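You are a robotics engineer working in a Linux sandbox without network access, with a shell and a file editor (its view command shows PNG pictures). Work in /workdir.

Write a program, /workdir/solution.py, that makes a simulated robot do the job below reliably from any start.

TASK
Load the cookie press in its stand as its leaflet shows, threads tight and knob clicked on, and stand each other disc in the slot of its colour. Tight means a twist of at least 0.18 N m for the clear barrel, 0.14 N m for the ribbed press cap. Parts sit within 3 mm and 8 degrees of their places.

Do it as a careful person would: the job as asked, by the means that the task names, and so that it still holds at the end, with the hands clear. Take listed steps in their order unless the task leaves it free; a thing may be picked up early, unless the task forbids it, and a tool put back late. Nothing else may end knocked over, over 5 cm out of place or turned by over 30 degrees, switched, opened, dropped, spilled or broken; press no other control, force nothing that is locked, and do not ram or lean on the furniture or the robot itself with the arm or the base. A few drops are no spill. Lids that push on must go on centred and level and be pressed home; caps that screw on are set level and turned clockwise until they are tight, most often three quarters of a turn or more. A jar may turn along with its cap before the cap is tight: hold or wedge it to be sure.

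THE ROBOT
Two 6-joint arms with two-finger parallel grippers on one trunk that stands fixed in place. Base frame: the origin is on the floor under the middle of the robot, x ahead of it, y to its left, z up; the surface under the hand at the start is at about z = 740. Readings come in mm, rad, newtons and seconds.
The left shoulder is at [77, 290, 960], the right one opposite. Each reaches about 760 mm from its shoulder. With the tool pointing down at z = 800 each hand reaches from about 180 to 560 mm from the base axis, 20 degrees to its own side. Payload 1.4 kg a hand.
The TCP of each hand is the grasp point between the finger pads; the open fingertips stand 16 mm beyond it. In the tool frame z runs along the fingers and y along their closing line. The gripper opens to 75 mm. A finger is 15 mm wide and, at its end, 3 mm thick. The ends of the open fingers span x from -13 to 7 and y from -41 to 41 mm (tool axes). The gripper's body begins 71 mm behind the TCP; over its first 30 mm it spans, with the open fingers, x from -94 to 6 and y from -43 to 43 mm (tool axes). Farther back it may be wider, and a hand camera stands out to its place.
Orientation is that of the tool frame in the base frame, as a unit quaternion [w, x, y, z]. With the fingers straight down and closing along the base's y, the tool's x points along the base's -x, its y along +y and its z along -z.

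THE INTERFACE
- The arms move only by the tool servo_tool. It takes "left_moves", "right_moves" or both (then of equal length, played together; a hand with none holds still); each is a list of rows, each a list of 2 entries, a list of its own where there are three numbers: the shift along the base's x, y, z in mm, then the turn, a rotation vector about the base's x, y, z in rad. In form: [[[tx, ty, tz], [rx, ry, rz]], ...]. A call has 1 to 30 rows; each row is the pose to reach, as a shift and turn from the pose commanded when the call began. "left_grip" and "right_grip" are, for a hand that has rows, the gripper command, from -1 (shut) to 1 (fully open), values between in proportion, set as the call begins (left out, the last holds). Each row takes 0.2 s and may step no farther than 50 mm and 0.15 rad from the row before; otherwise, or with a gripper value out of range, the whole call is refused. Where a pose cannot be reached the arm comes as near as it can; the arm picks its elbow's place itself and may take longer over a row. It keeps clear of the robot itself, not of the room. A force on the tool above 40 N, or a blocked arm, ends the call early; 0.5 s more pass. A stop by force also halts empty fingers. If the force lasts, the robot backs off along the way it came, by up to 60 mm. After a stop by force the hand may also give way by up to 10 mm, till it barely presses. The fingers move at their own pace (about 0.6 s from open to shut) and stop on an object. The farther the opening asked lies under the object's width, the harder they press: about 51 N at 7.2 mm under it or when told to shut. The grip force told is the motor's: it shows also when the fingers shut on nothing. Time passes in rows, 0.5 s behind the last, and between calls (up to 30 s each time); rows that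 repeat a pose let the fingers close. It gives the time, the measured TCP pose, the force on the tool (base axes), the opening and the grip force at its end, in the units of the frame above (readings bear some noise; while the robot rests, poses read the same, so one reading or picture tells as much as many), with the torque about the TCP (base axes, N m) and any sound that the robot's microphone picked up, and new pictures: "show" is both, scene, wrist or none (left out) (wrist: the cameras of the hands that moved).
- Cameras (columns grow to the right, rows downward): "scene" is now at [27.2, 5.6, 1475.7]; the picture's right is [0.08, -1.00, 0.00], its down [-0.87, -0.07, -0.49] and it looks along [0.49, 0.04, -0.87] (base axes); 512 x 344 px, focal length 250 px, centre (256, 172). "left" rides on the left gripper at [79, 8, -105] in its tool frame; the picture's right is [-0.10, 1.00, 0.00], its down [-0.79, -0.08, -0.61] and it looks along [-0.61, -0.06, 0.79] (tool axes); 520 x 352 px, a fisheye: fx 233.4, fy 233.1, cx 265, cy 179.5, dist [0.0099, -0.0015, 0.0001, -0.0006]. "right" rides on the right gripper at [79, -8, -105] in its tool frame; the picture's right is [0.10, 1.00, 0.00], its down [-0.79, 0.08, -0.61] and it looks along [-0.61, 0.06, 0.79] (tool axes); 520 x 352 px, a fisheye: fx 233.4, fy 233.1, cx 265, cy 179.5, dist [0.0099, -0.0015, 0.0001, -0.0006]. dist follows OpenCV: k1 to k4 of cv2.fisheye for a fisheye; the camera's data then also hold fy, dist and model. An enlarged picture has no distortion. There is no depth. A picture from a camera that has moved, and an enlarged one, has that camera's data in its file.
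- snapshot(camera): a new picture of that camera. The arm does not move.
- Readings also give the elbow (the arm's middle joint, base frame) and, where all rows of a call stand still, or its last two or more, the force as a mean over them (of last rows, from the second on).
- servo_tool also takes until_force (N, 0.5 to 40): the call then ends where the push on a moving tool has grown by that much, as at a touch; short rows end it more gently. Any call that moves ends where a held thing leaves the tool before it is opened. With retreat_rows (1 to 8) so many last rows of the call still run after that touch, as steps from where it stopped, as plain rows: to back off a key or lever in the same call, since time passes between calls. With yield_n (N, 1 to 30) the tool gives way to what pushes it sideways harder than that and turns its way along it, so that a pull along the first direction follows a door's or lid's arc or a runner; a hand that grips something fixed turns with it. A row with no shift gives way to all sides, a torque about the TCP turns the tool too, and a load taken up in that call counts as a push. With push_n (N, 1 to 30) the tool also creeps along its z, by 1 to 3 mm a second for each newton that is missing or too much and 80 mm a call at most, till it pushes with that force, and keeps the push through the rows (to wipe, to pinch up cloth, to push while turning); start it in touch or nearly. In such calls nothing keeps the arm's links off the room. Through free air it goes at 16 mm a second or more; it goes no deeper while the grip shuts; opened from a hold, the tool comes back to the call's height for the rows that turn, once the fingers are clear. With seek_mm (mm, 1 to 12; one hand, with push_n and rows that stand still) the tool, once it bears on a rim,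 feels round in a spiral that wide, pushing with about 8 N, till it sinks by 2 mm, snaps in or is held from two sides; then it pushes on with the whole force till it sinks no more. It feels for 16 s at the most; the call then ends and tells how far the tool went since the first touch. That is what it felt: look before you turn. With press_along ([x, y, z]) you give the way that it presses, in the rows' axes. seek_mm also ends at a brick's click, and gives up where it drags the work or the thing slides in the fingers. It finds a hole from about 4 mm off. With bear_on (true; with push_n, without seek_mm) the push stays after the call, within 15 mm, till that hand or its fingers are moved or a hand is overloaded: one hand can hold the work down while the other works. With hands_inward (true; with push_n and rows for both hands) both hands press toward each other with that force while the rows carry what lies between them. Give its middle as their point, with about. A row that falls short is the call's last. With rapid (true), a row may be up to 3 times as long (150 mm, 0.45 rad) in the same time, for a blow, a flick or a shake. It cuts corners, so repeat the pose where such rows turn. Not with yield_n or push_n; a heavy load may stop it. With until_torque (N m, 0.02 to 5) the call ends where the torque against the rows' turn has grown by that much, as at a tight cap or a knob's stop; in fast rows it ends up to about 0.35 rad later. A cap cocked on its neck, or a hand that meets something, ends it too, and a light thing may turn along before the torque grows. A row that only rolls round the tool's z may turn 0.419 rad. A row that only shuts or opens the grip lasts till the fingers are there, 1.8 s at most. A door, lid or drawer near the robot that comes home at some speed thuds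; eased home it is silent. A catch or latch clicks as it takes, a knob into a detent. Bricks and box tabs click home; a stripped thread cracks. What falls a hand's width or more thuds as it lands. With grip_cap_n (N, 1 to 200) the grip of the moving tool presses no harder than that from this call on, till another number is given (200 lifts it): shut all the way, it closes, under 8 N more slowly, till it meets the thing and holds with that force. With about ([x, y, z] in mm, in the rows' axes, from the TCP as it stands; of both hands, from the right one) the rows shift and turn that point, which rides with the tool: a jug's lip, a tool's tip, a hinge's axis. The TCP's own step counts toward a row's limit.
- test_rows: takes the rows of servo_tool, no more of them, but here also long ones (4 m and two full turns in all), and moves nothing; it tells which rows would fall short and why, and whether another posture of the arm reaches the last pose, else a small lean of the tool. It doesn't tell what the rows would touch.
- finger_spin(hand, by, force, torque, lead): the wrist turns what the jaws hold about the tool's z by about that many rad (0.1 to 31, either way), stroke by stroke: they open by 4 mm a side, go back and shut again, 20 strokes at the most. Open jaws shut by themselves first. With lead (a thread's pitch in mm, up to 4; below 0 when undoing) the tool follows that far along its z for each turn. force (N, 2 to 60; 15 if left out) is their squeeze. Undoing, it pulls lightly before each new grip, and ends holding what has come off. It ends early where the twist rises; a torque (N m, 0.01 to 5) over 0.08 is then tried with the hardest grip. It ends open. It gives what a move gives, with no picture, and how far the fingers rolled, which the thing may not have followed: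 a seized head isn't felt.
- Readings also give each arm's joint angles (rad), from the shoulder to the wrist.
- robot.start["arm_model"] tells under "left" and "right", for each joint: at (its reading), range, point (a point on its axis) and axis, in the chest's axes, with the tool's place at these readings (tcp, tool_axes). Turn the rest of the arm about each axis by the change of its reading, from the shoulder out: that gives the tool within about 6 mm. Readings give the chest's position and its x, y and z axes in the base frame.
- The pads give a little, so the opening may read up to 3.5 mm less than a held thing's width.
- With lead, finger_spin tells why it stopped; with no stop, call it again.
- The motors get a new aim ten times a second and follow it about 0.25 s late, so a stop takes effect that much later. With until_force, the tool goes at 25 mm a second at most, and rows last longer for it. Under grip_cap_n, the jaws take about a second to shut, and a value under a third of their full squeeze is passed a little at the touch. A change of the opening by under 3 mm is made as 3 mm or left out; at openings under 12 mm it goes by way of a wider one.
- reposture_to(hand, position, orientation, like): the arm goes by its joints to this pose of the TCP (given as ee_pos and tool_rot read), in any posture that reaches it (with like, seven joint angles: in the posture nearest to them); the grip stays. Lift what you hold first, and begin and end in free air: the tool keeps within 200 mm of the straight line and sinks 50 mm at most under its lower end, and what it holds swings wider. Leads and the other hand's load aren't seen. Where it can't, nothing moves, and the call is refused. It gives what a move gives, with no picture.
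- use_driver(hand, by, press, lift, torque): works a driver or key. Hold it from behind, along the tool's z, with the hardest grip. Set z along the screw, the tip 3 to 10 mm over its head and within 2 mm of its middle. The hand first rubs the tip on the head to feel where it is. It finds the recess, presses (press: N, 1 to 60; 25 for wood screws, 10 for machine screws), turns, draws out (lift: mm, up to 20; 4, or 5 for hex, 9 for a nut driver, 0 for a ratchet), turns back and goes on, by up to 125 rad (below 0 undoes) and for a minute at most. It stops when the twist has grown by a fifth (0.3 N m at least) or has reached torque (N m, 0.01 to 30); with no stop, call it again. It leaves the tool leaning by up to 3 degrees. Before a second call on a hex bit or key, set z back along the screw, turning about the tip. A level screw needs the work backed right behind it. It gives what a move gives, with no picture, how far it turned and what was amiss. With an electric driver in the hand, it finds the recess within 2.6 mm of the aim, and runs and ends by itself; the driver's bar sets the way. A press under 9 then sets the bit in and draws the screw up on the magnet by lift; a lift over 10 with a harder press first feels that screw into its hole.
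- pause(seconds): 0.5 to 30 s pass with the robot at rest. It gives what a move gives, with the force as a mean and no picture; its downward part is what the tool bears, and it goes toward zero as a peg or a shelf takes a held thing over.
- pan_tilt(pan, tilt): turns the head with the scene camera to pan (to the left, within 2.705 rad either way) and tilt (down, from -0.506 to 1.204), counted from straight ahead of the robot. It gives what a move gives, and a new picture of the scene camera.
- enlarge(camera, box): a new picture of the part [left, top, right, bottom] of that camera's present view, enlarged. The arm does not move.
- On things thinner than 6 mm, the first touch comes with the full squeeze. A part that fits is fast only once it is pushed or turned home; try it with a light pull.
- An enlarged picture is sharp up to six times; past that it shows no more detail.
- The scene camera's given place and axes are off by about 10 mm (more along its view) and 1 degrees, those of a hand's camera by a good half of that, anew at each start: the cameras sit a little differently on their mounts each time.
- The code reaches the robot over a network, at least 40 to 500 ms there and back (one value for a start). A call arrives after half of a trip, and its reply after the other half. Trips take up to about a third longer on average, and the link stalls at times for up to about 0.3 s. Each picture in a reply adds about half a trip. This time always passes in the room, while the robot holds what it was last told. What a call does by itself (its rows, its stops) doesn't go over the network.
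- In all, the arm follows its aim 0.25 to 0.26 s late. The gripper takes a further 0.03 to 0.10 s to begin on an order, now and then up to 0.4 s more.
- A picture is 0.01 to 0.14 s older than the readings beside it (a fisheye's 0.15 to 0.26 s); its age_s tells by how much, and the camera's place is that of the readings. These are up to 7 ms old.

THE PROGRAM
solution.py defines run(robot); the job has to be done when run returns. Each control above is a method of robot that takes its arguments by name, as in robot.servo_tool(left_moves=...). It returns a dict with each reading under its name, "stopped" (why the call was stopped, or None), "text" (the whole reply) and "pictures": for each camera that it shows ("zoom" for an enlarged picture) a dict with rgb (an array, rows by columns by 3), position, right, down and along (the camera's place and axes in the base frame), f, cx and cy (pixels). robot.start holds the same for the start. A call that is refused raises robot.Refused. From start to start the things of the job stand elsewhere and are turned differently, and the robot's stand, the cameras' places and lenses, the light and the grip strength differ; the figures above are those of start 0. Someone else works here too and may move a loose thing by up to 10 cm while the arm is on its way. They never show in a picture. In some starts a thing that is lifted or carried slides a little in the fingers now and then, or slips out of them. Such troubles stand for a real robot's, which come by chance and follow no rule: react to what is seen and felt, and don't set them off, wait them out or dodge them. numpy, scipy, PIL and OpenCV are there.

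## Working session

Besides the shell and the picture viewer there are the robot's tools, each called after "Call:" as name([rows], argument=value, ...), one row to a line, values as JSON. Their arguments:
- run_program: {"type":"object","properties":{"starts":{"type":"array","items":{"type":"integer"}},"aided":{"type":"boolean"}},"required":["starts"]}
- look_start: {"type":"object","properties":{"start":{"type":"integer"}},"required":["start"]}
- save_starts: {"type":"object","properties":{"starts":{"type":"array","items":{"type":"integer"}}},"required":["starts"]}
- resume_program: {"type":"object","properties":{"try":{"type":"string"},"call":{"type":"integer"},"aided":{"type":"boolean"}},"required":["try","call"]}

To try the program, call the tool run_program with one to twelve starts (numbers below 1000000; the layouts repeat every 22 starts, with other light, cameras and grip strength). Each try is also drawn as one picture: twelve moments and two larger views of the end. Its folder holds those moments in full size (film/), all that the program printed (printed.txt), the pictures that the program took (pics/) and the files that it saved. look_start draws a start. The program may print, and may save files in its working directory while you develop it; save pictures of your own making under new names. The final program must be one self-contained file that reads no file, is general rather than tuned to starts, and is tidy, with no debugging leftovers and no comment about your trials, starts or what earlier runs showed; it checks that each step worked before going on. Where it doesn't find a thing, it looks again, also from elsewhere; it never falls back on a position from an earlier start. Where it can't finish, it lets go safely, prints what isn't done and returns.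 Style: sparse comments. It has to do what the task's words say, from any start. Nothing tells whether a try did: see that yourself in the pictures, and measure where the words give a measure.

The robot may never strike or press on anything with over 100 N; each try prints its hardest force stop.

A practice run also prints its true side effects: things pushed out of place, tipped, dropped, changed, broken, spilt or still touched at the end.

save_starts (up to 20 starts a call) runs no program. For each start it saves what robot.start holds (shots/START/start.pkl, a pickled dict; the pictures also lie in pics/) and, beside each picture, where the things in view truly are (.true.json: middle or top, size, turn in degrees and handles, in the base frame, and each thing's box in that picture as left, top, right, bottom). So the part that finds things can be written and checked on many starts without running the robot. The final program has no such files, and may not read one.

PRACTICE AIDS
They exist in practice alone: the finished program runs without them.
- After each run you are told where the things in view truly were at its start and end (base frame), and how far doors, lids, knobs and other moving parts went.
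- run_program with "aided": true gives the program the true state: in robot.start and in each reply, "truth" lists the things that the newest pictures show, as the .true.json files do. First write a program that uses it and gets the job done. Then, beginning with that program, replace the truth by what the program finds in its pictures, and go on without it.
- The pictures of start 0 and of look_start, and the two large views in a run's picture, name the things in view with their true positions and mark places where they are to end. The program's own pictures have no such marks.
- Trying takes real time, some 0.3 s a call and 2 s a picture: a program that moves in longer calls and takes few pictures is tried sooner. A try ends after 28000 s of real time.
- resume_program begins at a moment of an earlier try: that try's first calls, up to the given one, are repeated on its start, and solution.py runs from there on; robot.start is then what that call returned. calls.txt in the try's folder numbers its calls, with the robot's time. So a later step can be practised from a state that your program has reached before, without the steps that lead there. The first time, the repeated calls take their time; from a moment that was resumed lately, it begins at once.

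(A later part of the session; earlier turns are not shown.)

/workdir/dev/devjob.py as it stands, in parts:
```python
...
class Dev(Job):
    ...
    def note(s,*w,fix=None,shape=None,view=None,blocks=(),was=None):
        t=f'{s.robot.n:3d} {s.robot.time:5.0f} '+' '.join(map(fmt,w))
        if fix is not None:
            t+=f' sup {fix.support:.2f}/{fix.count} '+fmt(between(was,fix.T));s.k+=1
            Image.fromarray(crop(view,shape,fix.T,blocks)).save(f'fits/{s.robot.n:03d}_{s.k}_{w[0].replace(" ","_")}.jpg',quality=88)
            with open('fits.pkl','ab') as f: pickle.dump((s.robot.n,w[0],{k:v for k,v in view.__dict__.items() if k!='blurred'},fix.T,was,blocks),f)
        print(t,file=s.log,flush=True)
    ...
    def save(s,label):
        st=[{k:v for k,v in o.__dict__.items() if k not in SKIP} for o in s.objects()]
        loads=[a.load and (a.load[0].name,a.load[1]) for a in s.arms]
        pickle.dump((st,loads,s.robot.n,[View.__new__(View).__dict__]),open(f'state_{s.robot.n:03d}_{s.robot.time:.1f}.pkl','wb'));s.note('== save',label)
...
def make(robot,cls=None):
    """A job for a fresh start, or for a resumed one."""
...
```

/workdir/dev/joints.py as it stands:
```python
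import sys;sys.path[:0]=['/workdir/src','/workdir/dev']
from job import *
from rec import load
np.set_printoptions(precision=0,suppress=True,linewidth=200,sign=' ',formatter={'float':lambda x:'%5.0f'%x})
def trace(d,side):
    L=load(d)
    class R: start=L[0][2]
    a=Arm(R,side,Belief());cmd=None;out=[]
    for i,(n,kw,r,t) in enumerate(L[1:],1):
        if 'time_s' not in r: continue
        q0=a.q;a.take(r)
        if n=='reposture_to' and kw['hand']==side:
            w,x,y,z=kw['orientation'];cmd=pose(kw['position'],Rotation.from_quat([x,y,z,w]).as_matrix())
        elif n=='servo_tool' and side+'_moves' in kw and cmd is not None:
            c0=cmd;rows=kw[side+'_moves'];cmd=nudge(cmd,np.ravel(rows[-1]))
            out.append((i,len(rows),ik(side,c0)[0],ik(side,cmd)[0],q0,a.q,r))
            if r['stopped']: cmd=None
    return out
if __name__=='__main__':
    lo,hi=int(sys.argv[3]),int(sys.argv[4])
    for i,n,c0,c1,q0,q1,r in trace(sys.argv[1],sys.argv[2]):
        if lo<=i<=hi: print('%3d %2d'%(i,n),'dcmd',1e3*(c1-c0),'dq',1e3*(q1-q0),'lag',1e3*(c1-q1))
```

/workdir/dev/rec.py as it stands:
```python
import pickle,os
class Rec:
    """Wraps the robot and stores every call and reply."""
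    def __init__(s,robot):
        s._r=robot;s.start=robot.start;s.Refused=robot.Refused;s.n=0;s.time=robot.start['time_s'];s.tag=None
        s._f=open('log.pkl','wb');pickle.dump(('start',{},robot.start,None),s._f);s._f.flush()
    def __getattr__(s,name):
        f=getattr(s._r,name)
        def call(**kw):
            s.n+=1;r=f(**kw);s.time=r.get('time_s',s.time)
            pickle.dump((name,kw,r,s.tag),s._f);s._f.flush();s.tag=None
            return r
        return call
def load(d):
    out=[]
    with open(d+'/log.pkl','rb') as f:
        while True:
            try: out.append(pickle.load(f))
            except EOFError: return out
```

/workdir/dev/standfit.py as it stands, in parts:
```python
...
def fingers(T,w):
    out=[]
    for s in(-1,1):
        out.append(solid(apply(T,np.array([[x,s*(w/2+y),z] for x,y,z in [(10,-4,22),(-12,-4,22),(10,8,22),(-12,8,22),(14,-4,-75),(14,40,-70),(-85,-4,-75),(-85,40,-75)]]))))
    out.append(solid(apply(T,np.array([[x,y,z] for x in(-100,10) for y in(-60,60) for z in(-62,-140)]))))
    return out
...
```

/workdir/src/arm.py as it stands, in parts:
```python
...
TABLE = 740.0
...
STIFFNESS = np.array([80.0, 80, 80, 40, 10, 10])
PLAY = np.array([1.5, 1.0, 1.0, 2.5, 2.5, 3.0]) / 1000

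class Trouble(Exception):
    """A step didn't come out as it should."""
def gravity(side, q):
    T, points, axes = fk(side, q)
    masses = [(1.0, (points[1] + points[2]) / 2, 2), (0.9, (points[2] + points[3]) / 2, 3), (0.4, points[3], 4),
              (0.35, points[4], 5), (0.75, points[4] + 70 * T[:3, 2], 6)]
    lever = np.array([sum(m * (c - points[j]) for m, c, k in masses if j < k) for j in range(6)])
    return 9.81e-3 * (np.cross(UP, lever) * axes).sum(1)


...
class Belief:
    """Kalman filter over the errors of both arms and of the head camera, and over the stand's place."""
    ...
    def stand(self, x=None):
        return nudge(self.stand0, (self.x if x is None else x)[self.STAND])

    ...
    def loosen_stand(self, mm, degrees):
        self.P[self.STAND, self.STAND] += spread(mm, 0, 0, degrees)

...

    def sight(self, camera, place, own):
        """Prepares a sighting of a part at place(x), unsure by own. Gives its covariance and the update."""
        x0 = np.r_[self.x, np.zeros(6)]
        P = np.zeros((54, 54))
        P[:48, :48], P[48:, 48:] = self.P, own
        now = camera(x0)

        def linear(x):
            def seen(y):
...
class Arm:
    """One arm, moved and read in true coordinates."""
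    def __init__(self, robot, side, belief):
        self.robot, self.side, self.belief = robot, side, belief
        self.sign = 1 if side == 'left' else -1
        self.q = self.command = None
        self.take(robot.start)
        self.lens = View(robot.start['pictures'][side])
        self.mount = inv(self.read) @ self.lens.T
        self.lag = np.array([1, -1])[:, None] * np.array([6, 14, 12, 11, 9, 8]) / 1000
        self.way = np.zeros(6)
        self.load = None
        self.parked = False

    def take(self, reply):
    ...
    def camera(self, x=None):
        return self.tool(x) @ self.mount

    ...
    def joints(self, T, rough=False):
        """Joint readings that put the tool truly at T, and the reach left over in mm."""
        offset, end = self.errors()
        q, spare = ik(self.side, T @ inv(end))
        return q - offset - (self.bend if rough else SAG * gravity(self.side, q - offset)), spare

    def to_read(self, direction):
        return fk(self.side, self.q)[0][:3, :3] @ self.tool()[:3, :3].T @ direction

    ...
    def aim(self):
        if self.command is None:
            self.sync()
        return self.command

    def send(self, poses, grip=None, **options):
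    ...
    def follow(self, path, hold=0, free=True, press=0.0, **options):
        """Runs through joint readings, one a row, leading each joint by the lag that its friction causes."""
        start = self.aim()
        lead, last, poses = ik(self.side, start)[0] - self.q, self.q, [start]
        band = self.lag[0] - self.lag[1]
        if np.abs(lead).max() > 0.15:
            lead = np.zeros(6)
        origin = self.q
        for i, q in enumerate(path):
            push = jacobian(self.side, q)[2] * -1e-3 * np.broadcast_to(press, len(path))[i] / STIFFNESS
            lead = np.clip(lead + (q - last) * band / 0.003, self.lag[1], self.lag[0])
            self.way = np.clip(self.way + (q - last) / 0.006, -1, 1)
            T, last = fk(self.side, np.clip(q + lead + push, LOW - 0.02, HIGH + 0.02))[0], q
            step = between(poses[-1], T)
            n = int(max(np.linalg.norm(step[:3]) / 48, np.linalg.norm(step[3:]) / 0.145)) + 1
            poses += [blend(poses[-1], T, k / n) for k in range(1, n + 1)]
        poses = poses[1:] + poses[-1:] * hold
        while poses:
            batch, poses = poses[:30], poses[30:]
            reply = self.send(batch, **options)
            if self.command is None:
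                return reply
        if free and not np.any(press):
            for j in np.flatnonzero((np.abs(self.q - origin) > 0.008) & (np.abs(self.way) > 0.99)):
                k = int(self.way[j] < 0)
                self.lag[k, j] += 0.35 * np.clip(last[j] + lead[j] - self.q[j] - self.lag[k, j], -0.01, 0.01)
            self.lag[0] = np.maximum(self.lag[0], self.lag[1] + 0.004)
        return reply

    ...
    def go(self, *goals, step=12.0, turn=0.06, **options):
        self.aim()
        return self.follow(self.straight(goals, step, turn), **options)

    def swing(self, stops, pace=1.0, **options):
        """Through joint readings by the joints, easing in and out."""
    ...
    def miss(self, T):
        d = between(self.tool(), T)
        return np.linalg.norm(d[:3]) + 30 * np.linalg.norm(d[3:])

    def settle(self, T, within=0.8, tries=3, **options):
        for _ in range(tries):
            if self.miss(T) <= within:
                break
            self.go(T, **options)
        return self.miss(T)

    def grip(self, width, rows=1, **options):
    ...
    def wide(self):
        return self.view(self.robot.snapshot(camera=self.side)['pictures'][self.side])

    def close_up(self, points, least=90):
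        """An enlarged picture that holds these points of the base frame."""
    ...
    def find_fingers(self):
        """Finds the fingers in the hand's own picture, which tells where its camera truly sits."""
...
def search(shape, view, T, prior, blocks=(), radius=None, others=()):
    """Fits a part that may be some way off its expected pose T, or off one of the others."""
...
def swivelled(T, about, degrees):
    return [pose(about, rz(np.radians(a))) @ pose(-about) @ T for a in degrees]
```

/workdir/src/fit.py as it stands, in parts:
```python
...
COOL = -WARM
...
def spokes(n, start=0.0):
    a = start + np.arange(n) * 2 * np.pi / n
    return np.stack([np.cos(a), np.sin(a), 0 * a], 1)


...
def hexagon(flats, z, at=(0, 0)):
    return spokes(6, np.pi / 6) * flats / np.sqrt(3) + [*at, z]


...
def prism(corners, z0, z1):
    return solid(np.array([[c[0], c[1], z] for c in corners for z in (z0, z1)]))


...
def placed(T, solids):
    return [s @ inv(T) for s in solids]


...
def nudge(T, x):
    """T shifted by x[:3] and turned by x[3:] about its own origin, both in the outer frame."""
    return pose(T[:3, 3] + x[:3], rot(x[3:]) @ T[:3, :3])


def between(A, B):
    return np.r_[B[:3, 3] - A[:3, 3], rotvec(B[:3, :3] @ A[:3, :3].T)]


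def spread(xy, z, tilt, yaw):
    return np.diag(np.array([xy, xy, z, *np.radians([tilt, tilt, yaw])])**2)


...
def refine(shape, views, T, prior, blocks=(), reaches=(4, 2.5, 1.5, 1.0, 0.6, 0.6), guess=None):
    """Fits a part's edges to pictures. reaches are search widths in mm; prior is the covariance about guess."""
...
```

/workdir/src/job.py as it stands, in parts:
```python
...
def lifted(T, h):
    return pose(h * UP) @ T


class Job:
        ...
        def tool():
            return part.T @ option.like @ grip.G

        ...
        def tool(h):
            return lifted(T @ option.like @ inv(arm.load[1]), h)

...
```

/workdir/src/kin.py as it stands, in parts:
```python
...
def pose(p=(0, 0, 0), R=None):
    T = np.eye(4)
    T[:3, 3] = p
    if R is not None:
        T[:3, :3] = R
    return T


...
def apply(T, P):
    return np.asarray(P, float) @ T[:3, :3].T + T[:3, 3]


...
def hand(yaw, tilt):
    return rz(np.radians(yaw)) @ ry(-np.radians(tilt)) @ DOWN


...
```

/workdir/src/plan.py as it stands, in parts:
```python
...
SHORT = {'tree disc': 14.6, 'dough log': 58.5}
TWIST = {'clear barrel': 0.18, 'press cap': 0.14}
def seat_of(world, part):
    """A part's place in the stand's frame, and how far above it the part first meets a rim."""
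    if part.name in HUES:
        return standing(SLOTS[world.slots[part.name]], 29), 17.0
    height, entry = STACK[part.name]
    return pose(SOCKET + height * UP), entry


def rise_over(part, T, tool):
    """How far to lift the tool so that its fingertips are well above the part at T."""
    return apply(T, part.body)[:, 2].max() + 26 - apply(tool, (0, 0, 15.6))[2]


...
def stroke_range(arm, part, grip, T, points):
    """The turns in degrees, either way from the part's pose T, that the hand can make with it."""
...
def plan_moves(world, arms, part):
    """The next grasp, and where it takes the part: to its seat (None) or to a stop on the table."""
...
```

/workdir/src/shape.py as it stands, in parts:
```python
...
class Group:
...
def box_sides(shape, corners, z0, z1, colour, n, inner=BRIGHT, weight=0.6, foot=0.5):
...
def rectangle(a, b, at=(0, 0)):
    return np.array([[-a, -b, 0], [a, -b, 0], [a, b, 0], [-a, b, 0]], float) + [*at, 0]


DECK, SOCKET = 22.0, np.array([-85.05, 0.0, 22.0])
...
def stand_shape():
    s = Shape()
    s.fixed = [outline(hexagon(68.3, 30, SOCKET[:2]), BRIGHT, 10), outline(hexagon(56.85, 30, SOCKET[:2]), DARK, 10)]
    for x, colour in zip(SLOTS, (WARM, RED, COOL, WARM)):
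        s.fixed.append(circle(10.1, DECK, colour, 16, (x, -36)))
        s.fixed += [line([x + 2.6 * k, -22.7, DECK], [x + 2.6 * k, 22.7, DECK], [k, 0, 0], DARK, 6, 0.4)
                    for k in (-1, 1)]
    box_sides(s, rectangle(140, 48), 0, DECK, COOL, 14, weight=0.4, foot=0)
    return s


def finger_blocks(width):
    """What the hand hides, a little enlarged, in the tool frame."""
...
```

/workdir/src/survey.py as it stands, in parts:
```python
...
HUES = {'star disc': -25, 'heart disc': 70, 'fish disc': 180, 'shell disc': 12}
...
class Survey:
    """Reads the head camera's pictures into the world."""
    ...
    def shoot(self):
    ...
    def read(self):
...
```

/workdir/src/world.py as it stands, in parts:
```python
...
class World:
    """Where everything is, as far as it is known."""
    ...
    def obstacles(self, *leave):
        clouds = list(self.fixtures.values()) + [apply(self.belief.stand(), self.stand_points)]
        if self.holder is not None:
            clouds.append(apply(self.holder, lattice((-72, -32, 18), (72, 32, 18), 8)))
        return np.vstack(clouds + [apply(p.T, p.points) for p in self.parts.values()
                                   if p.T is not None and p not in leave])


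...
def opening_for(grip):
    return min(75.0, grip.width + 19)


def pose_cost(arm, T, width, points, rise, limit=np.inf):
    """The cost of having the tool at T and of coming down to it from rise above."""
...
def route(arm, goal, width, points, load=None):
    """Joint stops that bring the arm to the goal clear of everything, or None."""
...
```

```bash
cd /workdir; python3 - <<'E'
import sys,pickle;sys.path[:0]=['/workdir/src','/workdir/dev']
from joints import *
L=load('runs/016_start15')
class R: start=load('runs/013_start15')[0][2]
a=Arm(R,'left',Belief());cmd=pickle.load(open('runs/013_start15/state_043_66.4.pkl','rb'))[0][4]['command']
a.take(L[0][2])
for i,(n,kw,r,t) in enumerate(L[1:],44):
    q0=a.q;a.take(r);c0=cmd;cmd=nudge(cmd,np.ravel(kw['left_moves'][-1]))
    c0,c1=ik('left',c0)[0],ik('left',cmd)[0]
    if 162<=i<=175 or 71<=i<=77 or 44<=i<=45: print('%3d %2d'%(i,len(kw['left_moves'])),'dcmd',1e3*(c1-c0),'dq',1e3*(a.q-q0),'lag',1e3*(c1-a.q))
E
```

```text
 44  3 dcmd [    0   -42   -46    88    -0    -0] dq [   -1   -38   -46    87    -0     0] lag [   -0   -18   -14    14    -2     0]
 45  1 dcmd [   12    11    -4    -9    -3   -11] dq [    7     1    -6    -1    -0    -7] lag [    5    -9   -12     6    -5    -4]
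 71  2 dcmd [    2   -24   -46    58     1    -3] dq [    0   -14   -26    48     2    -2] lag [    1   -17   -15     8     2    -6]
 72  1 dcmd [   -1    48    44   -64   -12     6] dq [    0    16    19   -49    -4    -2] lag [    0    15    10    -7    -6     2]
 73  1 dcmd [   -0     1     2     5     2     3] dq [   -0     4    13    -4     2     0] lag [    0    13    -2     1    -6     4]
 74  1 dcmd [   -0    -3   -11     9    -0     3] dq [    0     0    -4     9    -2     0] lag [   -0    10    -9     2    -4     7]
 75  1 dcmd [   -0    -3    -7     0     2     3] dq [    1    -0   -10     0     0     6] lag [   -2     7    -6     2    -2     4]
 76  1 dcmd [   -1    -2     3     0     2    -3] dq [   -0    -0    -0    -0    -0    -2] lag [   -3     5    -3     3    -1     3]
 77  1 dcmd [   -1    -2     3     0     2    -1] dq [   -0    -0    -0     0     0    -0] lag [   -4     3     0     3     1     2]
162  2 dcmd [   17   -36   -33    54    -7   -12] dq [   12   -19   -33    49    -5    -6] lag [    3   -22    -6     7    -6    -5]
163  1 dcmd [  -13    53    45   -60     8     0] dq [   -7     9    31   -44     0    -1] lag [   -3    23     8   -10     2    -4]
164  1 dcmd [    8     2   -19    12     7     4] dq [    5     7     2     2     3    -2] lag [    1    18   -13     0     7     2]
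165  1 dcmd [   -8   -20    -0    -2    -8     9] dq [   -5    -3    -5     0    -2     9] lag [   -3     1    -8    -2     1     2]
166  1 dcmd [    7    20    -0    -4     7   -13] dq [    3     4    -0    -3     1    -7] lag [    0    17    -8    -3     7    -4]
167  1 dcmd [   -7   -38    -0    12     1     4] dq [   -2    -2    -3     3     0    -0] lag [   -5   -20    -5     5     8    -1]
168  1 dcmd [   -0    -1    13    -9    -0     4] dq [    0    -6     5    -2     0     0] lag [   -5   -14     3    -2     8     3]
169  1 dcmd [   -4   -28   -23    48     1     9] dq [   -2   -29    -2    37     2     3] lag [   -7   -14   -19     9     7    10]
170  1 dcmd [   -0    57    43   -60    -6     0] dq [   -2    23    11   -42    -3     4] lag [   -5    20    13    -9     4     6]
171  1 dcmd [   -0     0     1    12     6   -12] dq [   -0    10     1     3     3    -2] lag [   -5    10    13    -0     8    -5]
172  1 dcmd [   -0   -37    -0   -11    -4    -1] dq [   -1    -7     3    -1     1    -4] lag [   -4   -20    11   -10     4    -1]
173  1 dcmd [   -0     0    -6    -1    -7    13] dq [   -0    -4     2    -1    -2     6] lag [   -4   -16     4   -10    -1     6]
174  1 dcmd [    2    23   -13     3     7   -12] dq [    1     2    -4     0     2    -6] lag [   -4     5    -5    -7     4    -1]
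175  1 dcmd [   -2    -7    11     1    -4    12] dq [   -1     0    -1     1     0     7] lag [   -4    -2     7    -7    -0     5]
```

```bash
cd /workdir; cat > dev/dahl.py <<'E'
import sys,pickle;sys.path[:0]=['/workdir/src','/workdir/dev']
from joints import *
from scipy.optimize import least_squares
def series(d,side,first=None,cmd=None):
    L=load(d)
    class R: start=(load(first) if first else L)[0][2]
    a=Arm(R,side,Belief());a.take(L[0][2]);out=[];t0=L[0][2]['time_s']
    for n,kw,r,t in L[1:]:
        if 'time_s' not in r: continue
        a.take(r);rows=None
        if n=='reposture_to' and kw['hand']==side:
            w,x,y,z=kw['orientation'];cmd=pose(kw['position'],Rotation.from_quat([x,y,z,w]).as_matrix());out.append((r['time_s'],None,a.q.copy(),ik(side,cmd)[0]))
        elif n=='servo_tool' and side+'_moves' in kw and cmd is not None:
            P=[cmd]+[nudge(cmd,np.ravel(m)) for m in kw[side+'_moves']];cmd=P[-1]
            out.append((r['time_s'],np.array([ik(side,T)[0] for T in P]),a.q.copy(),None))
            if r['stopped']: cmd=None
    return out
def table(S,side,dt=.05):
    C=[];idx=[];G=[];t=S[0][0]-2
    for T,rows,q,c in S:
        if rows is None: C+=[c]*4
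        else:
            n=len(rows)-1;gap=min(max(T-t-.2*n-.5,0),3)
            ts=np.arange(-gap,.2*n+.5,dt)
            C+=list(np.array([np.interp(ts-.15,.2*np.arange(n+1),a) for a in rows.T]).T)
        idx.append(len(C)-1);t=T
    C=np.array(C);return C,np.array(idx),np.array([s[2] for s in S]),np.array([gravity(side,c) for c in C])
def sim(p,c,g,idx,y,dt=.05):
    c0,cg,b,bg,delta,tau=p
    q=c[0];z=0;out=[];k=0;hist=[]
    for i in range(len(c)):
        B=(b+bg*abs(g[i]))*1e-3;e=c[i]-q-(c0+cg*g[i])*1e-3-B*z
        s=1 if e>0 else -1;D=delta*1e-3;w=1-z*s;E=abs(e);K=1+tau/dt
        x=E/(K+B*w/D)
        for _ in range(3):
            ex=np.exp(-x/D);x+=(E-K*x-B*w*(1-ex))/(K+B*w/D*ex)
        q+=s*x;z+=s*w*(1-np.exp(-x/D));hist.append(q)
    return np.array(hist)[idx]
if __name__=='__main__':
    cmd=pickle.load(open('runs/013_start15/state_043_66.4.pkl','rb'))[0][4]['command']
    S=series('runs/016_start15','left','runs/013_start15',cmd)
    C,idx,Y,G=table(S,'left')
    for j in range(6):
        f=lambda p:(sim([p[0],0,p[1],0,p[2],p[3]],C[:,j],G[:,j],idx,Y[:,j])-Y[:,j])[2:]*1e3
        r=least_squares(f,[0,10,4,.1],bounds=([-30,0,.3,0],[30,60,40,3]),diff_step=1e-3,x_scale=[1,1,1,.05])
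        print(j,[round(float(x),2) for x in r.x],'rms %.1f'%np.sqrt(np.mean(r.fun**2)),'diff rms %.1f'%np.diff(r.fun).std(),'g %.1f'%G[:,j].mean())
E
python3 dev/dahl.py
```

```text
0 [-1.15, 5.14, 2.7, 0.0] rms 1.4 diff rms 1.5 g 0.0
1 [-0.95, 15.04, 0.3, 0.21] rms 3.4 diff rms 3.4 g 8.3
2 [-0.53, 7.43, 0.3, 0.15] rms 5.2 diff rms 4.6 g 4.8
3 [-0.1, 7.85, 3.01, 0.0] rms 3.9 diff rms 4.0 g 0.3
4 [0.83, 7.24, 0.48, 0.02] rms 1.5 diff rms 1.6 g -0.1
5 [1.35, 6.05, 0.92, 0.0] rms 1.9 diff rms 2.4 g -0.0
```

```bash
cd /workdir; cat > solution.py <<'E'
import sys;sys.path[:0]=['/workdir/src','/workdir/dev']
from devjob import *
def run(robot):
    j,_=make(robot);a=j.arms[0]
    T0=lifted(a.tool(),25);a.go(T0)
    rng=np.random.default_rng(1)
    far=pose([560,120,860],hand(-20,24))
    for base in (T0,far):
      a.go(lifted(base,30),step=30)
      tg=[(pose(rng.normal(0,2,3))@base,pose(rng.normal(0,2,3)*[1,1,0])) for _ in range(4)]
      for name,g,gt,rows in (('g1',1,1,2),('g.7',.7,1.4,2),('g1r3',.8,1.4,3)):
        for T,off in tg:
            a.go(off@lifted(T,30));a.go(off@lifted(T,14),step=8,hold=1)
            e=[];last=14
            for h in (11,8,5,2.5,0,0):
                d=between(a.tool(),lifted(T,last))[:3]
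                u=(T[:3,3]-SH['left'])*[1,1,0];u/=np.linalg.norm(u);v=np.cross(UP,u)
                s=g*(d@u)*u+gt*(d@v)*v+min(h-last+.7*d[2],-1)*UP
                if h==last: s=0*s
                a.send([pose(a.to_read(s))@a.aim()]*rows);last=h
                d=between(lifted(T,h),a.tool());e.append('%4.1f,%4.1f'%(d[:3]@u,d[:3]@v))
            j.note(name,' | '.join(e),d)
E
```

```text
(no output)
```

Call:
resume_program(try="013_start15", call=43, aided=true)

```text
start 15: the program ran to its end; ended at 292 s after 195 calls; force stops 0; side effects: none; picture: runs/017_start15/film.png
truly, at the start (base frame, mm): slate press stand middle [405.0, 15.0, 755.0], turned -90.0 degrees; nozzle ring middle [522.0, 163.0, 750.0], turned 11.0 degrees; tree disc middle [444.0, 370.0, 759.0], turned -91.0 degrees; chilled dough log middle [457.0, -205.0, 765.0], turned -154.0 degrees; press piston middle [349.0, -212.0, 779.0], turned -101.0 degrees; star disc middle [505.0, 5.0, 769.0], turned -4.0 degrees; heart disc middle [510.0, 77.0, 769.0], turned -4.0 degrees; fish disc middle [503.0, -31.0, 769.0], turned -4.0 degrees; shell disc middle [508.0, 41.0, 769.0], turned -4.0 degrees; clear barrel middle [390.0, 223.0, 764.0], turned 174.0 degrees; ribbed press cap middle [285.0, 96.0, 748.0], turned 103.0 degrees; black palm knob middle [608.0, -249.0, 754.0], turned -66.0 degrees; dough coaster middle [325.0, -285.0, 742.0], turned 90.0 degrees; white disc holder middle [507.0, 23.0, 749.0], turned -94.0 degrees; disc rest middle [444.0, 370.0, 749.0], turned 89.0 degrees; purple round plug middle [413.0, 444.0, 746.0], turned -90.0 degrees
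truly, at the end (base frame, mm): slate press stand middle [405.0, 15.0, 755.0], turned -90.0 degrees; nozzle ring middle [405.0, 100.0, 772.0], turned 30.0 degrees; tree disc middle [444.0, 370.0, 759.0], turned -91.0 degrees; chilled dough log middle [457.0, -205.0, 765.0], turned -154.0 degrees; press piston middle [349.0, -212.0, 779.0], turned -101.0 degrees; heart disc middle [510.0, 77.0, 769.0], turned -4.0 degrees; fish disc middle [503.0, -31.0, 769.0], turned -4.0 degrees; shell disc middle [508.0, 41.0, 769.0], turned -4.0 degrees; clear barrel middle [390.0, 223.0, 764.0], turned 174.0 degrees; ribbed press cap middle [285.0, 96.0, 748.0], turned 103.0 degrees; black palm knob middle [608.0, -249.0, 754.0], turned -66.0 degrees; cookie press leaflet middle [690.0, 71.0, 873.0], turned -90.0 degrees; white disc holder middle [507.0, 23.0, 749.0], turned -94.0 degrees; disc rest middle [444.0, 370.0, 749.0], turned 89.0 degrees; purple work lamp middle [520.0, 445.0, 784.0], turned -90.0 degrees; purple round plug middle [413.0, 444.0, 746.0], turned -90.0 degrees
```

```bash
cd /workdir; cat runs/017_start15/notes.txt
```

```text
 43    66 restored /workdir/runs/013_start15/state_043_66.4.pkl
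 53    77 g1  0.4,-0.7 |  0.5,-0.1 |  0.1,-0.9 |  0.4, 0.2 | -0.2,-0.2 | -0.3,-0.2 [-0.4 0.0 -1.4|-0.0 -0.1 -0.0]
 61    86 g1  1.1,-0.4 |  0.4, 0.7 | -0.7,-0.4 | -0.3, 0.7 |  0.9,-0.7 |  0.8,-0.7 [0.3 -1.0 -0.3|0.0 -0.0 -0.3]
 69    95 g1  1.3, 2.2 | -0.2, 0.8 | -0.3, 0.5 |  0.3, 0.4 |  0.6,-0.9 |  0.5,-0.9 [0.0 -1.0 0.4|-0.2 -0.0 -0.1]
 77   104 g1 -1.3, 0.8 | -0.9,-0.4 | -0.7,-0.8 | -0.2,-0.5 |  0.0,-0.3 |  0.1,-0.3 [-0.1 -0.3 -0.5|0.2 0.6 -0.1]
 85   113 g.7 -0.7,-0.0 | -0.7, 0.2 | -0.4,-0.3 |  0.1, 0.2 |  0.5,-0.5 |  0.3,-0.5 [0.0 -0.6 -1.1|-0.0 -0.0 -0.2]
 93   122 g.7  0.6, 0.2 |  0.5, 0.1 |  0.9, 0.1 |  0.4,-0.5 |  1.2,-0.3 |  1.1,-0.4 [0.8 -0.9 -0.1|0.1 0.1 -0.1]
101   131 g.7 -0.9,-0.3 |  0.3,-0.2 |  0.3, 0.6 |  0.5, 0.1 | -0.9,-0.1 | -1.0,-0.0 [-0.9 0.5 -1.1|0.0 -0.0 -0.2]
109   140 g.7 -4.0,-1.4 | -3.8,-0.9 | -0.6,-0.1 | -0.5,-0.3 |  1.0, 0.1 |  1.0, 0.1 [0.9 -0.4 0.8|0.5 0.9 0.1]
117   150 g1r3 -2.1,-0.5 | -0.3,-0.1 |  1.4, 0.5 |  1.1, 0.0 |  0.3,-0.5 |  0.2,-0.4 [-0.1 -0.4 0.2|-0.0 -0.0 -0.1]
125   160 g1r3 -1.2,-0.0 | -0.1, 0.1 | -0.1, 0.1 |  0.2, 0.2 |  1.9,-0.4 |  1.9,-0.4 [1.4 -1.4 1.2|-0.0 -0.0 -0.0]
133   170 g1r3 -0.3, 0.7 | -0.1,-0.7 |  0.1,-0.4 | -0.3,-0.5 |  0.3,-0.4 |  0.2,-0.4 [-0.0 -0.5 0.0|0.0 -0.1 -0.1]
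141   180 g1r3 -0.7, 0.8 | -0.3, 0.1 | -1.2, 0.1 | -0.6, 0.0 |  0.8,-0.1 |  0.8,-0.1 [0.6 -0.5 -0.3|0.1 0.0 -0.3]
150   190 g1 -1.7,-1.0 | -1.6,-0.1 | -1.1, 0.0 |  2.6,-0.5 |  1.8,-0.1 |  1.8,-0.1 [1.7 -0.7 1.3|-0.4 -0.8 0.0]
158   199 g1  1.3, 1.0 | -0.6,-0.3 | -1.2,-0.4 | -1.2,-0.5 | -1.1,-0.6 | -1.1,-0.6 [-1.3 -0.2 1.1|0.2 1.0 -0.2]
166   207 g1 -2.8,-0.2 | -1.5,-0.3 |  1.1,-0.1 |  2.1, 0.1 | -1.8,-0.0 | -1.8, 0.1 [-1.7 0.7 -3.1|0.1 0.3 0.3]
174   216 g1 -0.9, 0.6 | -1.6,-0.0 |  1.6, 0.2 |  1.9, 0.0 | -0.6,-0.1 | -0.7,-0.1 [-0.7 0.1 -3.3|0.3 1.0 0.0]
182   225 g.7 -1.4, 0.1 | -0.5,-0.0 |  3.0,-0.1 |  1.5,-0.2 |  1.1,-0.1 |  1.1,-0.3 [0.9 -0.6 0.1|-0.2 -0.6 0.0]
190   234 g.7  0.9, 0.6 | -0.5,-0.4 | -0.5,-0.4 | -0.5,-0.1 |  1.1,-0.2 |  1.1,-0.2 [1.0 -0.6 3.0|0.2 0.7 -0.2]
198   243 g.7  0.3,-0.3 |  1.5,-0.9 |  0.8,-0.0 |  0.2, 0.1 |  0.2, 0.0 |  0.1,-0.1 [0.1 -0.1 0.7|-0.1 -0.4 0.3]
206   252 g.7  1.1,-0.1 | -0.6,-0.0 | -0.6, 0.2 |  0.6, 0.2 | -0.9, 0.5 | -0.9, 0.5 [-0.7 0.7 -1.2|0.1 0.2 0.1]
214   262 g1r3  0.3,-0.1 | -0.4,-0.5 | -0.1,-0.2 |  1.1,-0.1 |  1.2,-0.2 |  1.1,-0.4 [0.9 -0.8 -0.4|-0.0 -0.2 -0.1]
222   272 g1r3 -1.8, 0.5 | -1.8, 0.3 | -1.7,-0.4 |  5.3,-0.4 | -2.1,-0.0 | -2.1,-0.1 [-2.0 0.7 -8.7|0.5 1.4 -0.3]
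230   282 g1r3 -1.2,-1.2 | -1.1, 0.1 |  1.8,-0.6 |  0.9,-0.2 | -0.4, 0.4 | -0.4, 0.4 [-0.3 0.5 -1.0|-0.2 -0.2 0.2]
238   292 g1r3 -2.3, 0.1 | -2.3,-0.3 | -2.5,-0.2 |  0.3,-0.1 |  0.3,-0.0 |  0.4,-0.1 [0.4 -0.2 0.5|0.3 0.5 -0.2]
```

```bash
cd /workdir; python3 - <<'E'
def sub(f,a,b):
    s=open(f).read();assert s.count(a)==1,(f,a,s.count(a));open(f,'w').write(s.replace(a,b))
sub('src/shape.py',"""    box_sides(s, rectangle(140, 48), 0, DECK, COOL, 14, weight=0.4, foot=0)
""","""    box_sides(s, rectangle(140, 48), 0, DECK, COOL, 14, weight=0.4, foot=0)
    inner, outer = (hexagon(flats, 0, SOCKET[:2]) for flats in (57.8, 67.4))
    s.solids = [prism([outer[i - 1], outer[i], inner[i], inner[i - 1]], DECK - 1, 29.7) for i in range(6)]
    s.solids.append(prism(rectangle(139, 47), 0, DECK - 0.4))
""")
sub('src/arm.py',"np.array([6, 14, 12, 11, 9, 8]) / 1000","np.array([5, 14, 10, 9, 7, 6]) / 1000")
sub('src/arm.py',"band / 0.003,","band / PRESLIDE,")
sub('src/arm.py',"PLAY = np","PRESLIDE = np.array([6.0, 4, 4, 5, 4, 6]) / 1000\nPLAY = np")
sub('src/arm.py',"        if free and not np.any(press):","        if free and hold and not np.any(press):")
sub('src/arm.py',"""    def settle(self, T, within=0.8, tries=3, **options):
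        for _ in range(tries):
            if self.miss(T) <= within:
                break
            self.go(T, **options)
        return self.miss(T)
""","""    def settle(self, T, within, tries=3):
        for _ in range(tries):
            if self.miss(T) > within:
                self.go(T, hold=1)

    def trim(self, T, within, tries=5, point=(0, 0, 10)):
        \"\"\"Brings a point of the tool over its place at T by the swing and the wrist, which stick the least.\"\"\"
        for _ in range(tries):
            now = apply(self.tool(), point)
            d = (apply(T, point) - now)[:2]
            if np.linalg.norm(d) <= within:
                break
            _, places, axes = fk(self.side, self.q)
            dq = np.zeros(6)
            dq[[0, 3]] = np.linalg.lstsq(np.cross(axes, now - places)[[0, 3], :2].T, d, rcond=0.1)[0]
            self.follow([self.q + dq], hold=1, free=False)
""")
sub('src/arm.py',"""    def sight(self, camera""","""    def touched(self, side):
        \"\"\"A contact may push the joints through their play.\"\"\"
        i = self.ARM[side] + np.arange(6, 12)
        self.P[i, i] += (1.5 * PLAY)**2

    def sight(self, camera""")
sub('src/arm.py',"4, 60))","7, 60))")
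E
cat > src/job.py <<'E'
from plan import *


def lifted(T, h):
    return pose(h * UP) @ T


class Job:
    def __init__(self, robot):
        self.robot, self.belief = robot, Belief()
        self.world = World(self.belief)
        self.survey = Survey(robot, self.world)
        self.arms = [Arm(robot, side, self.belief) for side in ('left', 'right')]

    def note(self, *words, **things):
        pass

    # moving about

    def travel(self, arm, goal, opening=None):
        """Takes the arm to a pose, or to joint readings, around whatever stands in the way."""
        parking = goal.ndim == 1
        for other in self.arms:
            if other is not arm and not parking:
                self.park(other)
        arm.aim()
        points = self.world.obstacles(*(arm.load or ())[:1])
        stops = route(arm, goal if parking else arm.joints(goal)[0], max(arm.width, opening or 0), points, arm.load)
        if stops is None:
            raise Trouble('no free way for the arm')
        arm.parked = False
        self.must(arm.swing(stops, grip=opening, hold=int(not parking)))

    def must(self, reply):
        if reply['stopped']:
            raise Trouble(reply['stopped'])

    def park(self, arm):
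        if not arm.parked:
            self.travel(arm, np.array([arm.sign * 1.2, -0.25, 0.3, -0.12, 0, 0]))
            arm.parked = True

    def look_around(self):
        for arm in self.arms:
            self.park(arm)
        self.survey.shoot()
        self.survey.read()

    def start(self):
        for arm in self.arms:
            arm.find_fingers()
            self.must(arm.swing([np.array([arm.sign * 1.2, -0.25, 0.3, -0.12, 0, 0])]))
            arm.parked = True
        self.look_around()
        for arm in self.arms:
            for turn in (-40, 40):
                self.travel(arm, self.viewpoint(arm, apply(self.belief.stand(), DECK * UP), turn))
                self.see_stand(arm, arm.wide(), radius=45)
        self.survey.read()

    def viewpoint(self, arm, target, turn):
        d = target - SH[arm.side]
        yaw = np.degrees(np.arctan2(d[1], d[0])) + turn
        poses = [pose(target - R @ (arm.mount[:3, 3] + reach * ry(0.2) @ arm.mount[:3, 2]), R)
                 for reach in (290, 340, 400, 470) for tilt in (0, 15, 30) for R in (hand(yaw, tilt), hand(yaw - turn / 2, tilt))]
        points = self.world.obstacles()
        costs = [pose_cost(arm, lifted(T, -35), 75, points, 35) + 0.15 * i for i, T in enumerate(poses)]
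        if not np.isfinite(min(costs)):
            raise Trouble('no place to look from')
        return poses[int(np.argmin(costs))]

    # looking with the hand

    def blocks(self, arm, *leave):
        held = placed(arm.tool() @ arm.load[1], arm.load[0].cover) if arm.load and arm.load[0] not in leave else []
        near = [s for p in self.world.parts.values() if p.T is not None and p not in leave
                and np.linalg.norm(p.centre() - arm.tool()[:3, 3]) < 260 for s in placed(p.T, p.cover)]
        return arm.blocks() + held + near

    def see_stand(self, arm, view, radius=None):
        """Finds the stand, with the parts that sit fast in it, and so learns the arm's errors too."""
        self.belief.loosen_stand(0.3, 0.15)
        fast = [p for p in self.world.parts.values() if p.home and p.name in ('nozzle ring', 'clear barrel', 'press cap')]
        shape = Group([(self.survey.stand_shape, pose())] + [(p.shape, seat_of(self.world, p)[0]) for p in fast])
        blocks = self.blocks(arm, *fast)
        prior, update = self.belief.sight(arm.camera, self.belief.stand, np.zeros((6, 6)))
        fix = search(shape, view, self.belief.stand(), prior, blocks, radius)
        self.note('stand', fix=fix, shape=shape, view=view, blocks=blocks, was=self.belief.stand())
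        if fix.support < 0.4 or fix.count < 20:
            raise Trouble('the stand is not where it was')
        update(fix)
        view.T = arm.camera()
        for part in self.world.parts.values():
            if part.home:
                part.T = self.belief.stand() @ seat_of(self.world, part)[0]

    def see_part(self, arm, part, unsure=7.0):
        """Finds a resting part from close by."""
        view = arm.close_up(np.vstack([apply(part.T, part.body) + 2.5 * unsure * u for u in spokes(4)]))
        lean = {'dough log': 5.0}.get(part.name, 0.3)
        guess = part.T
        prior, update = self.belief.sight(arm.camera, lambda x: guess, spread(unsure, 0.3 + lean / 4, lean, unsure))
        turns = (-8, 8) if unsure > 3 and (len(part.likes) == 6 or abs(guess[2, 2]) < 0.5) else ()
        fix = search(part.shape, view, guess, prior, self.blocks(arm, part), others=swivelled(guess, part.centre(), turns))
        self.note(part.name, fix=fix, shape=part.shape, view=view, blocks=self.blocks(arm, part), was=guess)
        if fix.support < 0.35:
            raise Trouble(f'the {part.name} is not where it was')
        part.T = update(fix)

    def see_spare(self, arm, part, unsure=7.0):
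        """Finds a disc in the holder, by the holder and all the discs in it."""
        guess = self.world.holder
        inmates = {p: inv(guess) @ p.T for p in self.world.parts.values()
                   if p.name in HUES and p.T is not None and not p.home}
        shape = Group([(self.survey.holder_shape, pose())] + [(p.shape, T) for p, T in inmates.items()])
        view = arm.close_up(apply(guess, box((-85, 85), (-42, 42), (0, 50))))
        prior, update = self.belief.sight(arm.camera, lambda x: guess, spread(unsure, 0.3, 0.2, unsure / 2))
        fix = search(shape, view, guess, prior, self.blocks(arm, *inmates))
        self.note('holder', fix=fix, shape=shape, view=view, blocks=self.blocks(arm, *inmates), was=guess)
        if fix.support < 0.35:
            raise Trouble('the holder is not where it was')
        self.world.holder = update(fix)
        for p, T in inmates.items():
            p.T = self.world.holder @ T

    def see_load(self, arm, view):
        """Finds how the part sits in the fingers."""
        part, H = arm.load
        tool = arm.tool()
        both = np.kron(np.eye(2), tool[:3, :3])
        tight, loose = (both @ np.diag(np.array([a, 0.4, a, *np.radians([0.5, b, 0.5])])**2) @ both.T
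                        for a, b in ((0.7, 0.8), (4, 6)))
        blocks = arm.blocks()
        fix = refine(part.shape, [view], tool @ H, tight, blocks, (2, 1.2, 0.8, 0.5, 0.5))
        free = search(part.shape, view, tool @ H, loose, blocks)
        if free.count > 1.15 * fix.count + 3:
            fix = free
        self.note('held ' + part.name, fix=fix, shape=part.shape, view=view, blocks=blocks, was=tool @ H)
        if fix.support > 0.35:
            arm.load = part, inv(tool) @ fix.T

    # taking and leaving

    def pick(self, part, option):
        arm, grip = option.arm, option.grip

        def tool():
            return part.T @ option.like @ grip.G

        rise = rise_over(part, part.T, tool())
        self.travel(arm, lifted(tool(), rise), opening_for(grip))
        (self.see_spare if part.name in HUES else self.see_part)(arm, part)
        self.must(arm.go(lifted(tool(), rise - 18), step=9, hold=1))
        arm.trim(tool(), 2, 2)
        self.must(arm.go(tool(), step=7, hold=2))
        if part.name == 'tree disc':
            self.see_part(arm, part, 1.0)
        for _ in range(4):
            if abs(between(tool(), arm.tool())[2]) > (0.9 if part.name == 'tree disc' else 2):
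                self.must(arm.go(lifted(tool(), 7), hold=1))
                self.must(arm.go(tool(), step=3, hold=2))
        arm.trim(tool(), 1.2, 3)
        self.note('at grasp', between(tool(), arm.tool()))
        arm.grip(0, grip_cap_n=part.force)
        self.note('gripped', arm.width, arm.reply[arm.side + '_grasp_force'], between(tool(), arm.tool()))
        if not -4.5 < arm.width - grip.width < 3:
            raise Trouble(f'the fingers missed the {part.name}')
        H = inv(arm.tool()) @ part.T
        wanted = inv(option.like @ grip.G)
        centre = grip.G[:3, 3] * [0, 0, 1] if grip.kind != 'faces' else grip.G[:3, 3]
        d = between(wanted @ option.like @ pose(centre), H @ option.like @ pose(centre)) * [1, 0, 1, 0, 1, 0]
        arm.load = part, nudge(wanted @ option.like @ pose(centre), d) @ pose(-centre)
        part.T = None
        self.must(arm.go(lifted(arm.tool(), 8), lifted(arm.tool(), rise + 4), step=14))
        self.belief.touched(arm.side)

    def let_go(self, arm, grip, rise, hold_still=False):
        part, H = arm.load
        part.T, arm.load = arm.tool() @ H, None
        if not hold_still:
            self.must(arm.send([fk(arm.side, arm.q)[0]]))
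        self.must(arm.grip(opening_for(grip), grip_cap_n=200))
        self.must(arm.go(lifted(arm.tool(), max(rise, rise_over(part, part.T, arm.tool()))), hold=1))
        self.belief.touched(arm.side)

    def set_down(self, option, T):
        arm, part = option.arm, option.arm.load[0]

        def tool(h):
            return lifted(T @ option.like @ inv(arm.load[1]), h)

        self.travel(arm, tool(25))
        self.see_load(arm, arm.close_up(apply(arm.tool() @ arm.load[1], part.body)))
        self.must(arm.go(tool(7), hold=1))
        self.must(arm.go(tool(-3), step=3, hold=1, free=False))
        self.note('set down', between(tool(0), arm.tool()))
        self.let_go(arm, option.grip, 20)
        part.T = pose([*part.T[:2, 3], TABLE])

    def seat(self, option):
        arm, part = option.arm, option.arm.load[0]
        seat, entry = seat_of(self.world, part)
        short = SHORT.get(part.name, 0)

        def tool(h):
            return lifted(self.belief.stand() @ seat @ option.like @ inv(arm.load[1]), h)

        def look():
            around = apply(self.belief.stand(), np.vstack([spokes(8) * 42 + seat[:3, 3] * [1, 1, 0] + 30 * UP]))
            view = arm.close_up(np.vstack([around, apply(arm.tool() @ arm.load[1], part.body)]))
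            if option.grip.kind != 'faces':
                self.see_load(arm, view)
            self.see_stand(arm, view)

        def gap():
            return arm.tool()[2, 3] - tool(short)[2, 3]

        def foot():
            body = apply(arm.tool() @ arm.load[1], part.body)
            return apply(inv(arm.tool()), body[body[:, 2] < body[:, 2].min() + 3].mean(0))

        self.travel(arm, tool(entry + 24))
        look()
        self.must(arm.go(tool(entry + 5), step=7, hold=2))
        look()
        arm.trim(tool(entry + 5), 0.6, 5, foot())
        self.note('aligned', between(tool(entry + 5), arm.tool()))
        self.must(arm.go(tool(max(entry - 6, short)), step=2.5, hold=1, free=False))
        self.note('entering', between(tool(entry), arm.tool()))
        if entry - 6 > short:
            if gap() > entry - short - 2:
                reply = arm.send([arm.aim()] * 3, push_n=8, seek_mm=4, press_along=arm.to_read(-UP).tolist())
                self.note('seek', between(tool(entry), arm.tool()), reply['text'].split('\n')[-3:])
            self.must(arm.go(tool(short), step=6, hold=1, free=False))
        self.note('down', between(tool(short), arm.tool()), arm.reply[arm.side + '_force'])
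        if part.name == 'tree disc':
            self.belief.touched(arm.side)
            look()
            arm.trim(tool(short), 0.4, 8, foot())
            self.note('trimmed', between(tool(short), arm.tool()), arm.reply[arm.side + '_force'])
        if part.name not in SHORT:
            reply = arm.go(tool(0), press=20 if part.name == 'palm knob' else 4, hold=2)
            self.note('pressed', between(tool(short), arm.tool()), arm.reply[arm.side + '_force'], sounds(reply))
        if part.name in TWIST:
            self.save('screw')
            self.screw(option, part)
        self.let_go(arm, option.grip, 20, part.name in SHORT)
        self.inspect(arm, part)
        part.home, part.T = True, self.belief.stand() @ seat

    def inspect(self, arm, part):
        seat = seat_of(self.world, part)[0]
        part.T = self.belief.stand() @ seat
        around = apply(self.belief.stand(), spokes(8) * 42 + seat[:3, 3] * [1, 1, 0] + 30 * UP)
        view = arm.close_up(np.vstack([apply(part.T, part.body), around]))
        self.see_stand(arm, view)
        part.T = self.belief.stand() @ seat
        blocks = arm.blocks() + placed(self.belief.stand(), self.survey.stand_shape.solids)
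        blocks += [s for p in self.world.parts.values() if p.home for s in placed(p.T, p.shape.solids)]
        fix = search(part.shape, view, part.T, spread(1.5, 4, 4, 3), blocks)
        self.note('seated ' + part.name, fix=fix, shape=part.shape, view=view, blocks=blocks, was=part.T)

    def screw(self, option, part):
        arm, grip = option.arm, option.grip
        T = self.belief.stand() @ seat_of(self.world, part)[0] @ option.like
        first, last = stroke_range(arm, part, grip, lifted(T, 11), self.world.obstacles(part))
        self.note('strokes', first, last)

        def turn(a, b, h):
            return [lifted(swivelled(T, T[:3, 3], [x])[0] @ inv(H), h) for x in np.linspace(a, b, int(abs(b - a) / 5) + 2)[1:]]

        H, angle = arm.load[1], 0
        for _ in range(10):
            h = arm.tool()[2, 3] - (T @ inv(H))[2, 3]
            reply = arm.go(*turn(angle, last, h), turn=0.1, press=4, until_torque=0.3)
            d = between(T, arm.tool() @ H)
            self.note('stroke', d, reply['stopped'], 100 * np.array(reply[arm.side + '_wrist_torque']), reply[arm.side + '_force'], sounds(reply))
            if reply['stopped']:
                return
            arm.send([fk(arm.side, arm.q)[0]] * 2, grip=opening_for(grip), grip_cap_n=200)
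            H = inv(grip.G)
            self.must(arm.go(*turn(last, first, d[2]), turn=0.14))
            arm.grip(0, grip_cap_n=part.force)
            arm.load, angle = (part, H), first

    def fit(self, part):
        for _ in range(3):
            cost, take, leave, stop = plan_moves(self.world, self.arms, part)
            self.note('plan', part.name, take.arm.side, take.grip.kind, take.grip.tilt, take.cost, leave.cost,
                      None if stop is None else stop[:3, 3])
            self.pick(part, take)
            if stop is None:
                return self.seat(leave)
            self.set_down(leave, stop)
            self.save('stop')


def sounds(reply):
    return [l for l in reply['text'].split('\n') if 'sound' in l or 'heard' in l or 'click' in l]
E
cat > solution.py <<'E'
import sys;sys.path[:0]=['/workdir/src','/workdir/dev']
from devjob import *
def run(robot):
    j,resumed=make(robot)
    if not resumed: j.start()
    for p in list(j.world.parts.values()):
        if not p.home:
            j.save(p.name);j.fit(p)
    j.save('end')
E
python3 -c "
import sys;sys.path[:0]=['/workdir/src','/workdir/dev']
import devjob"; python3 -m pyflakes src/job.py 2>&1 | grep -v "may be undefined" | head
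```

```text
python3.13: No module named pyflakes
```

Call:
resume_program(try="013_start15", call=43, aided=true)

```text
start 15: the program crashed; ended at 324 s after 132 calls; force stops 0; side effects: none; picture: runs/018_start15/film.png
truly, at the start (base frame, mm): slate press stand middle [405.0, 15.0, 755.0], turned -90.0 degrees; nozzle ring middle [522.0, 163.0, 750.0], turned 11.0 degrees; tree disc middle [444.0, 370.0, 759.0], turned -91.0 degrees; chilled dough log middle [457.0, -205.0, 765.0], turned -154.0 degrees; press piston middle [349.0, -212.0, 779.0], turned -101.0 degrees; star disc middle [505.0, 5.0, 769.0], turned -4.0 degrees; heart disc middle [510.0, 77.0, 769.0], turned -4.0 degrees; fish disc middle [503.0, -31.0, 769.0], turned -4.0 degrees; shell disc middle [508.0, 41.0, 769.0], turned -4.0 degrees; clear barrel middle [390.0, 223.0, 764.0], turned 174.0 degrees; ribbed press cap middle [285.0, 96.0, 748.0], turned 103.0 degrees; black palm knob middle [608.0, -249.0, 754.0], turned -66.0 degrees; dough coaster middle [325.0, -285.0, 742.0], turned 90.0 degrees; white disc holder middle [507.0, 23.0, 749.0], turned -94.0 degrees; disc rest middle [444.0, 370.0, 749.0], turned 89.0 degrees; purple round plug middle [413.0, 444.0, 746.0], turned -90.0 degrees
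truly, at the end (base frame, mm): slate press stand middle [405.0, 15.0, 755.0], turned -90.0 degrees; nozzle ring middle [405.0, 100.0, 772.0], turned 30.0 degrees; tree disc middle [406.0, 100.0, 770.0], turned -45.0 degrees; chilled dough log middle [404.0, 101.0, 797.0], turned -142.0 degrees; press piston middle [405.0, 100.0, 861.0], turned -72.0 degrees; heart disc middle [510.0, 77.0, 769.0], turned -4.0 degrees; fish disc middle [503.0, -31.0, 769.0], turned -4.0 degrees; shell disc middle [508.0, 41.0, 769.0], turned -4.0 degrees; clear barrel middle [405.0, 100.0, 819.0], turned 51.0 degrees; ribbed press cap middle [285.0, 96.0, 748.0], turned 103.0 degrees; black palm knob middle [608.0, -249.0, 754.0], turned -66.0 degrees; white disc holder middle [507.0, 23.0, 749.0], turned -94.0 degrees; disc rest middle [444.0, 370.0, 749.0], turned 89.0 degrees; purple round plug middle [413.0, 444.0, 746.0], turned -90.0 degrees; dough coaster middle [325.0, -285.0, 742.0], turned 90.0 degrees; cookie press leaflet middle [690.0, 71.0, 873.0], turned -90.0 degrees
Traceback (most recent call last):
  File "solution.py", line 8, in run
    j.save(p.name);j.fit(p)
                   ~~~~~^^^
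  File "/workdir/src/job.py", line 291, in fit
    self.pick(part, take)
    ~~~~~~~~~^^^^^^^^^^^^
  File "/workdir/src/job.py", line 152, in pick
    (self.see_spare if part.name in HUES else self.see_part)(arm, part)
    ~~~~~~~~~~~~~~~~~~~~~~~~~~~~~~~~~~~~~~~~~~~~~~~~~~~~~~~~^^^^^^^^^^^
  File "/workdir/src/job.py", line 107, in see_part
    raise Trouble(f'the {part.name} is not where it was')
arm.Trouble: the press cap is not where it was
```

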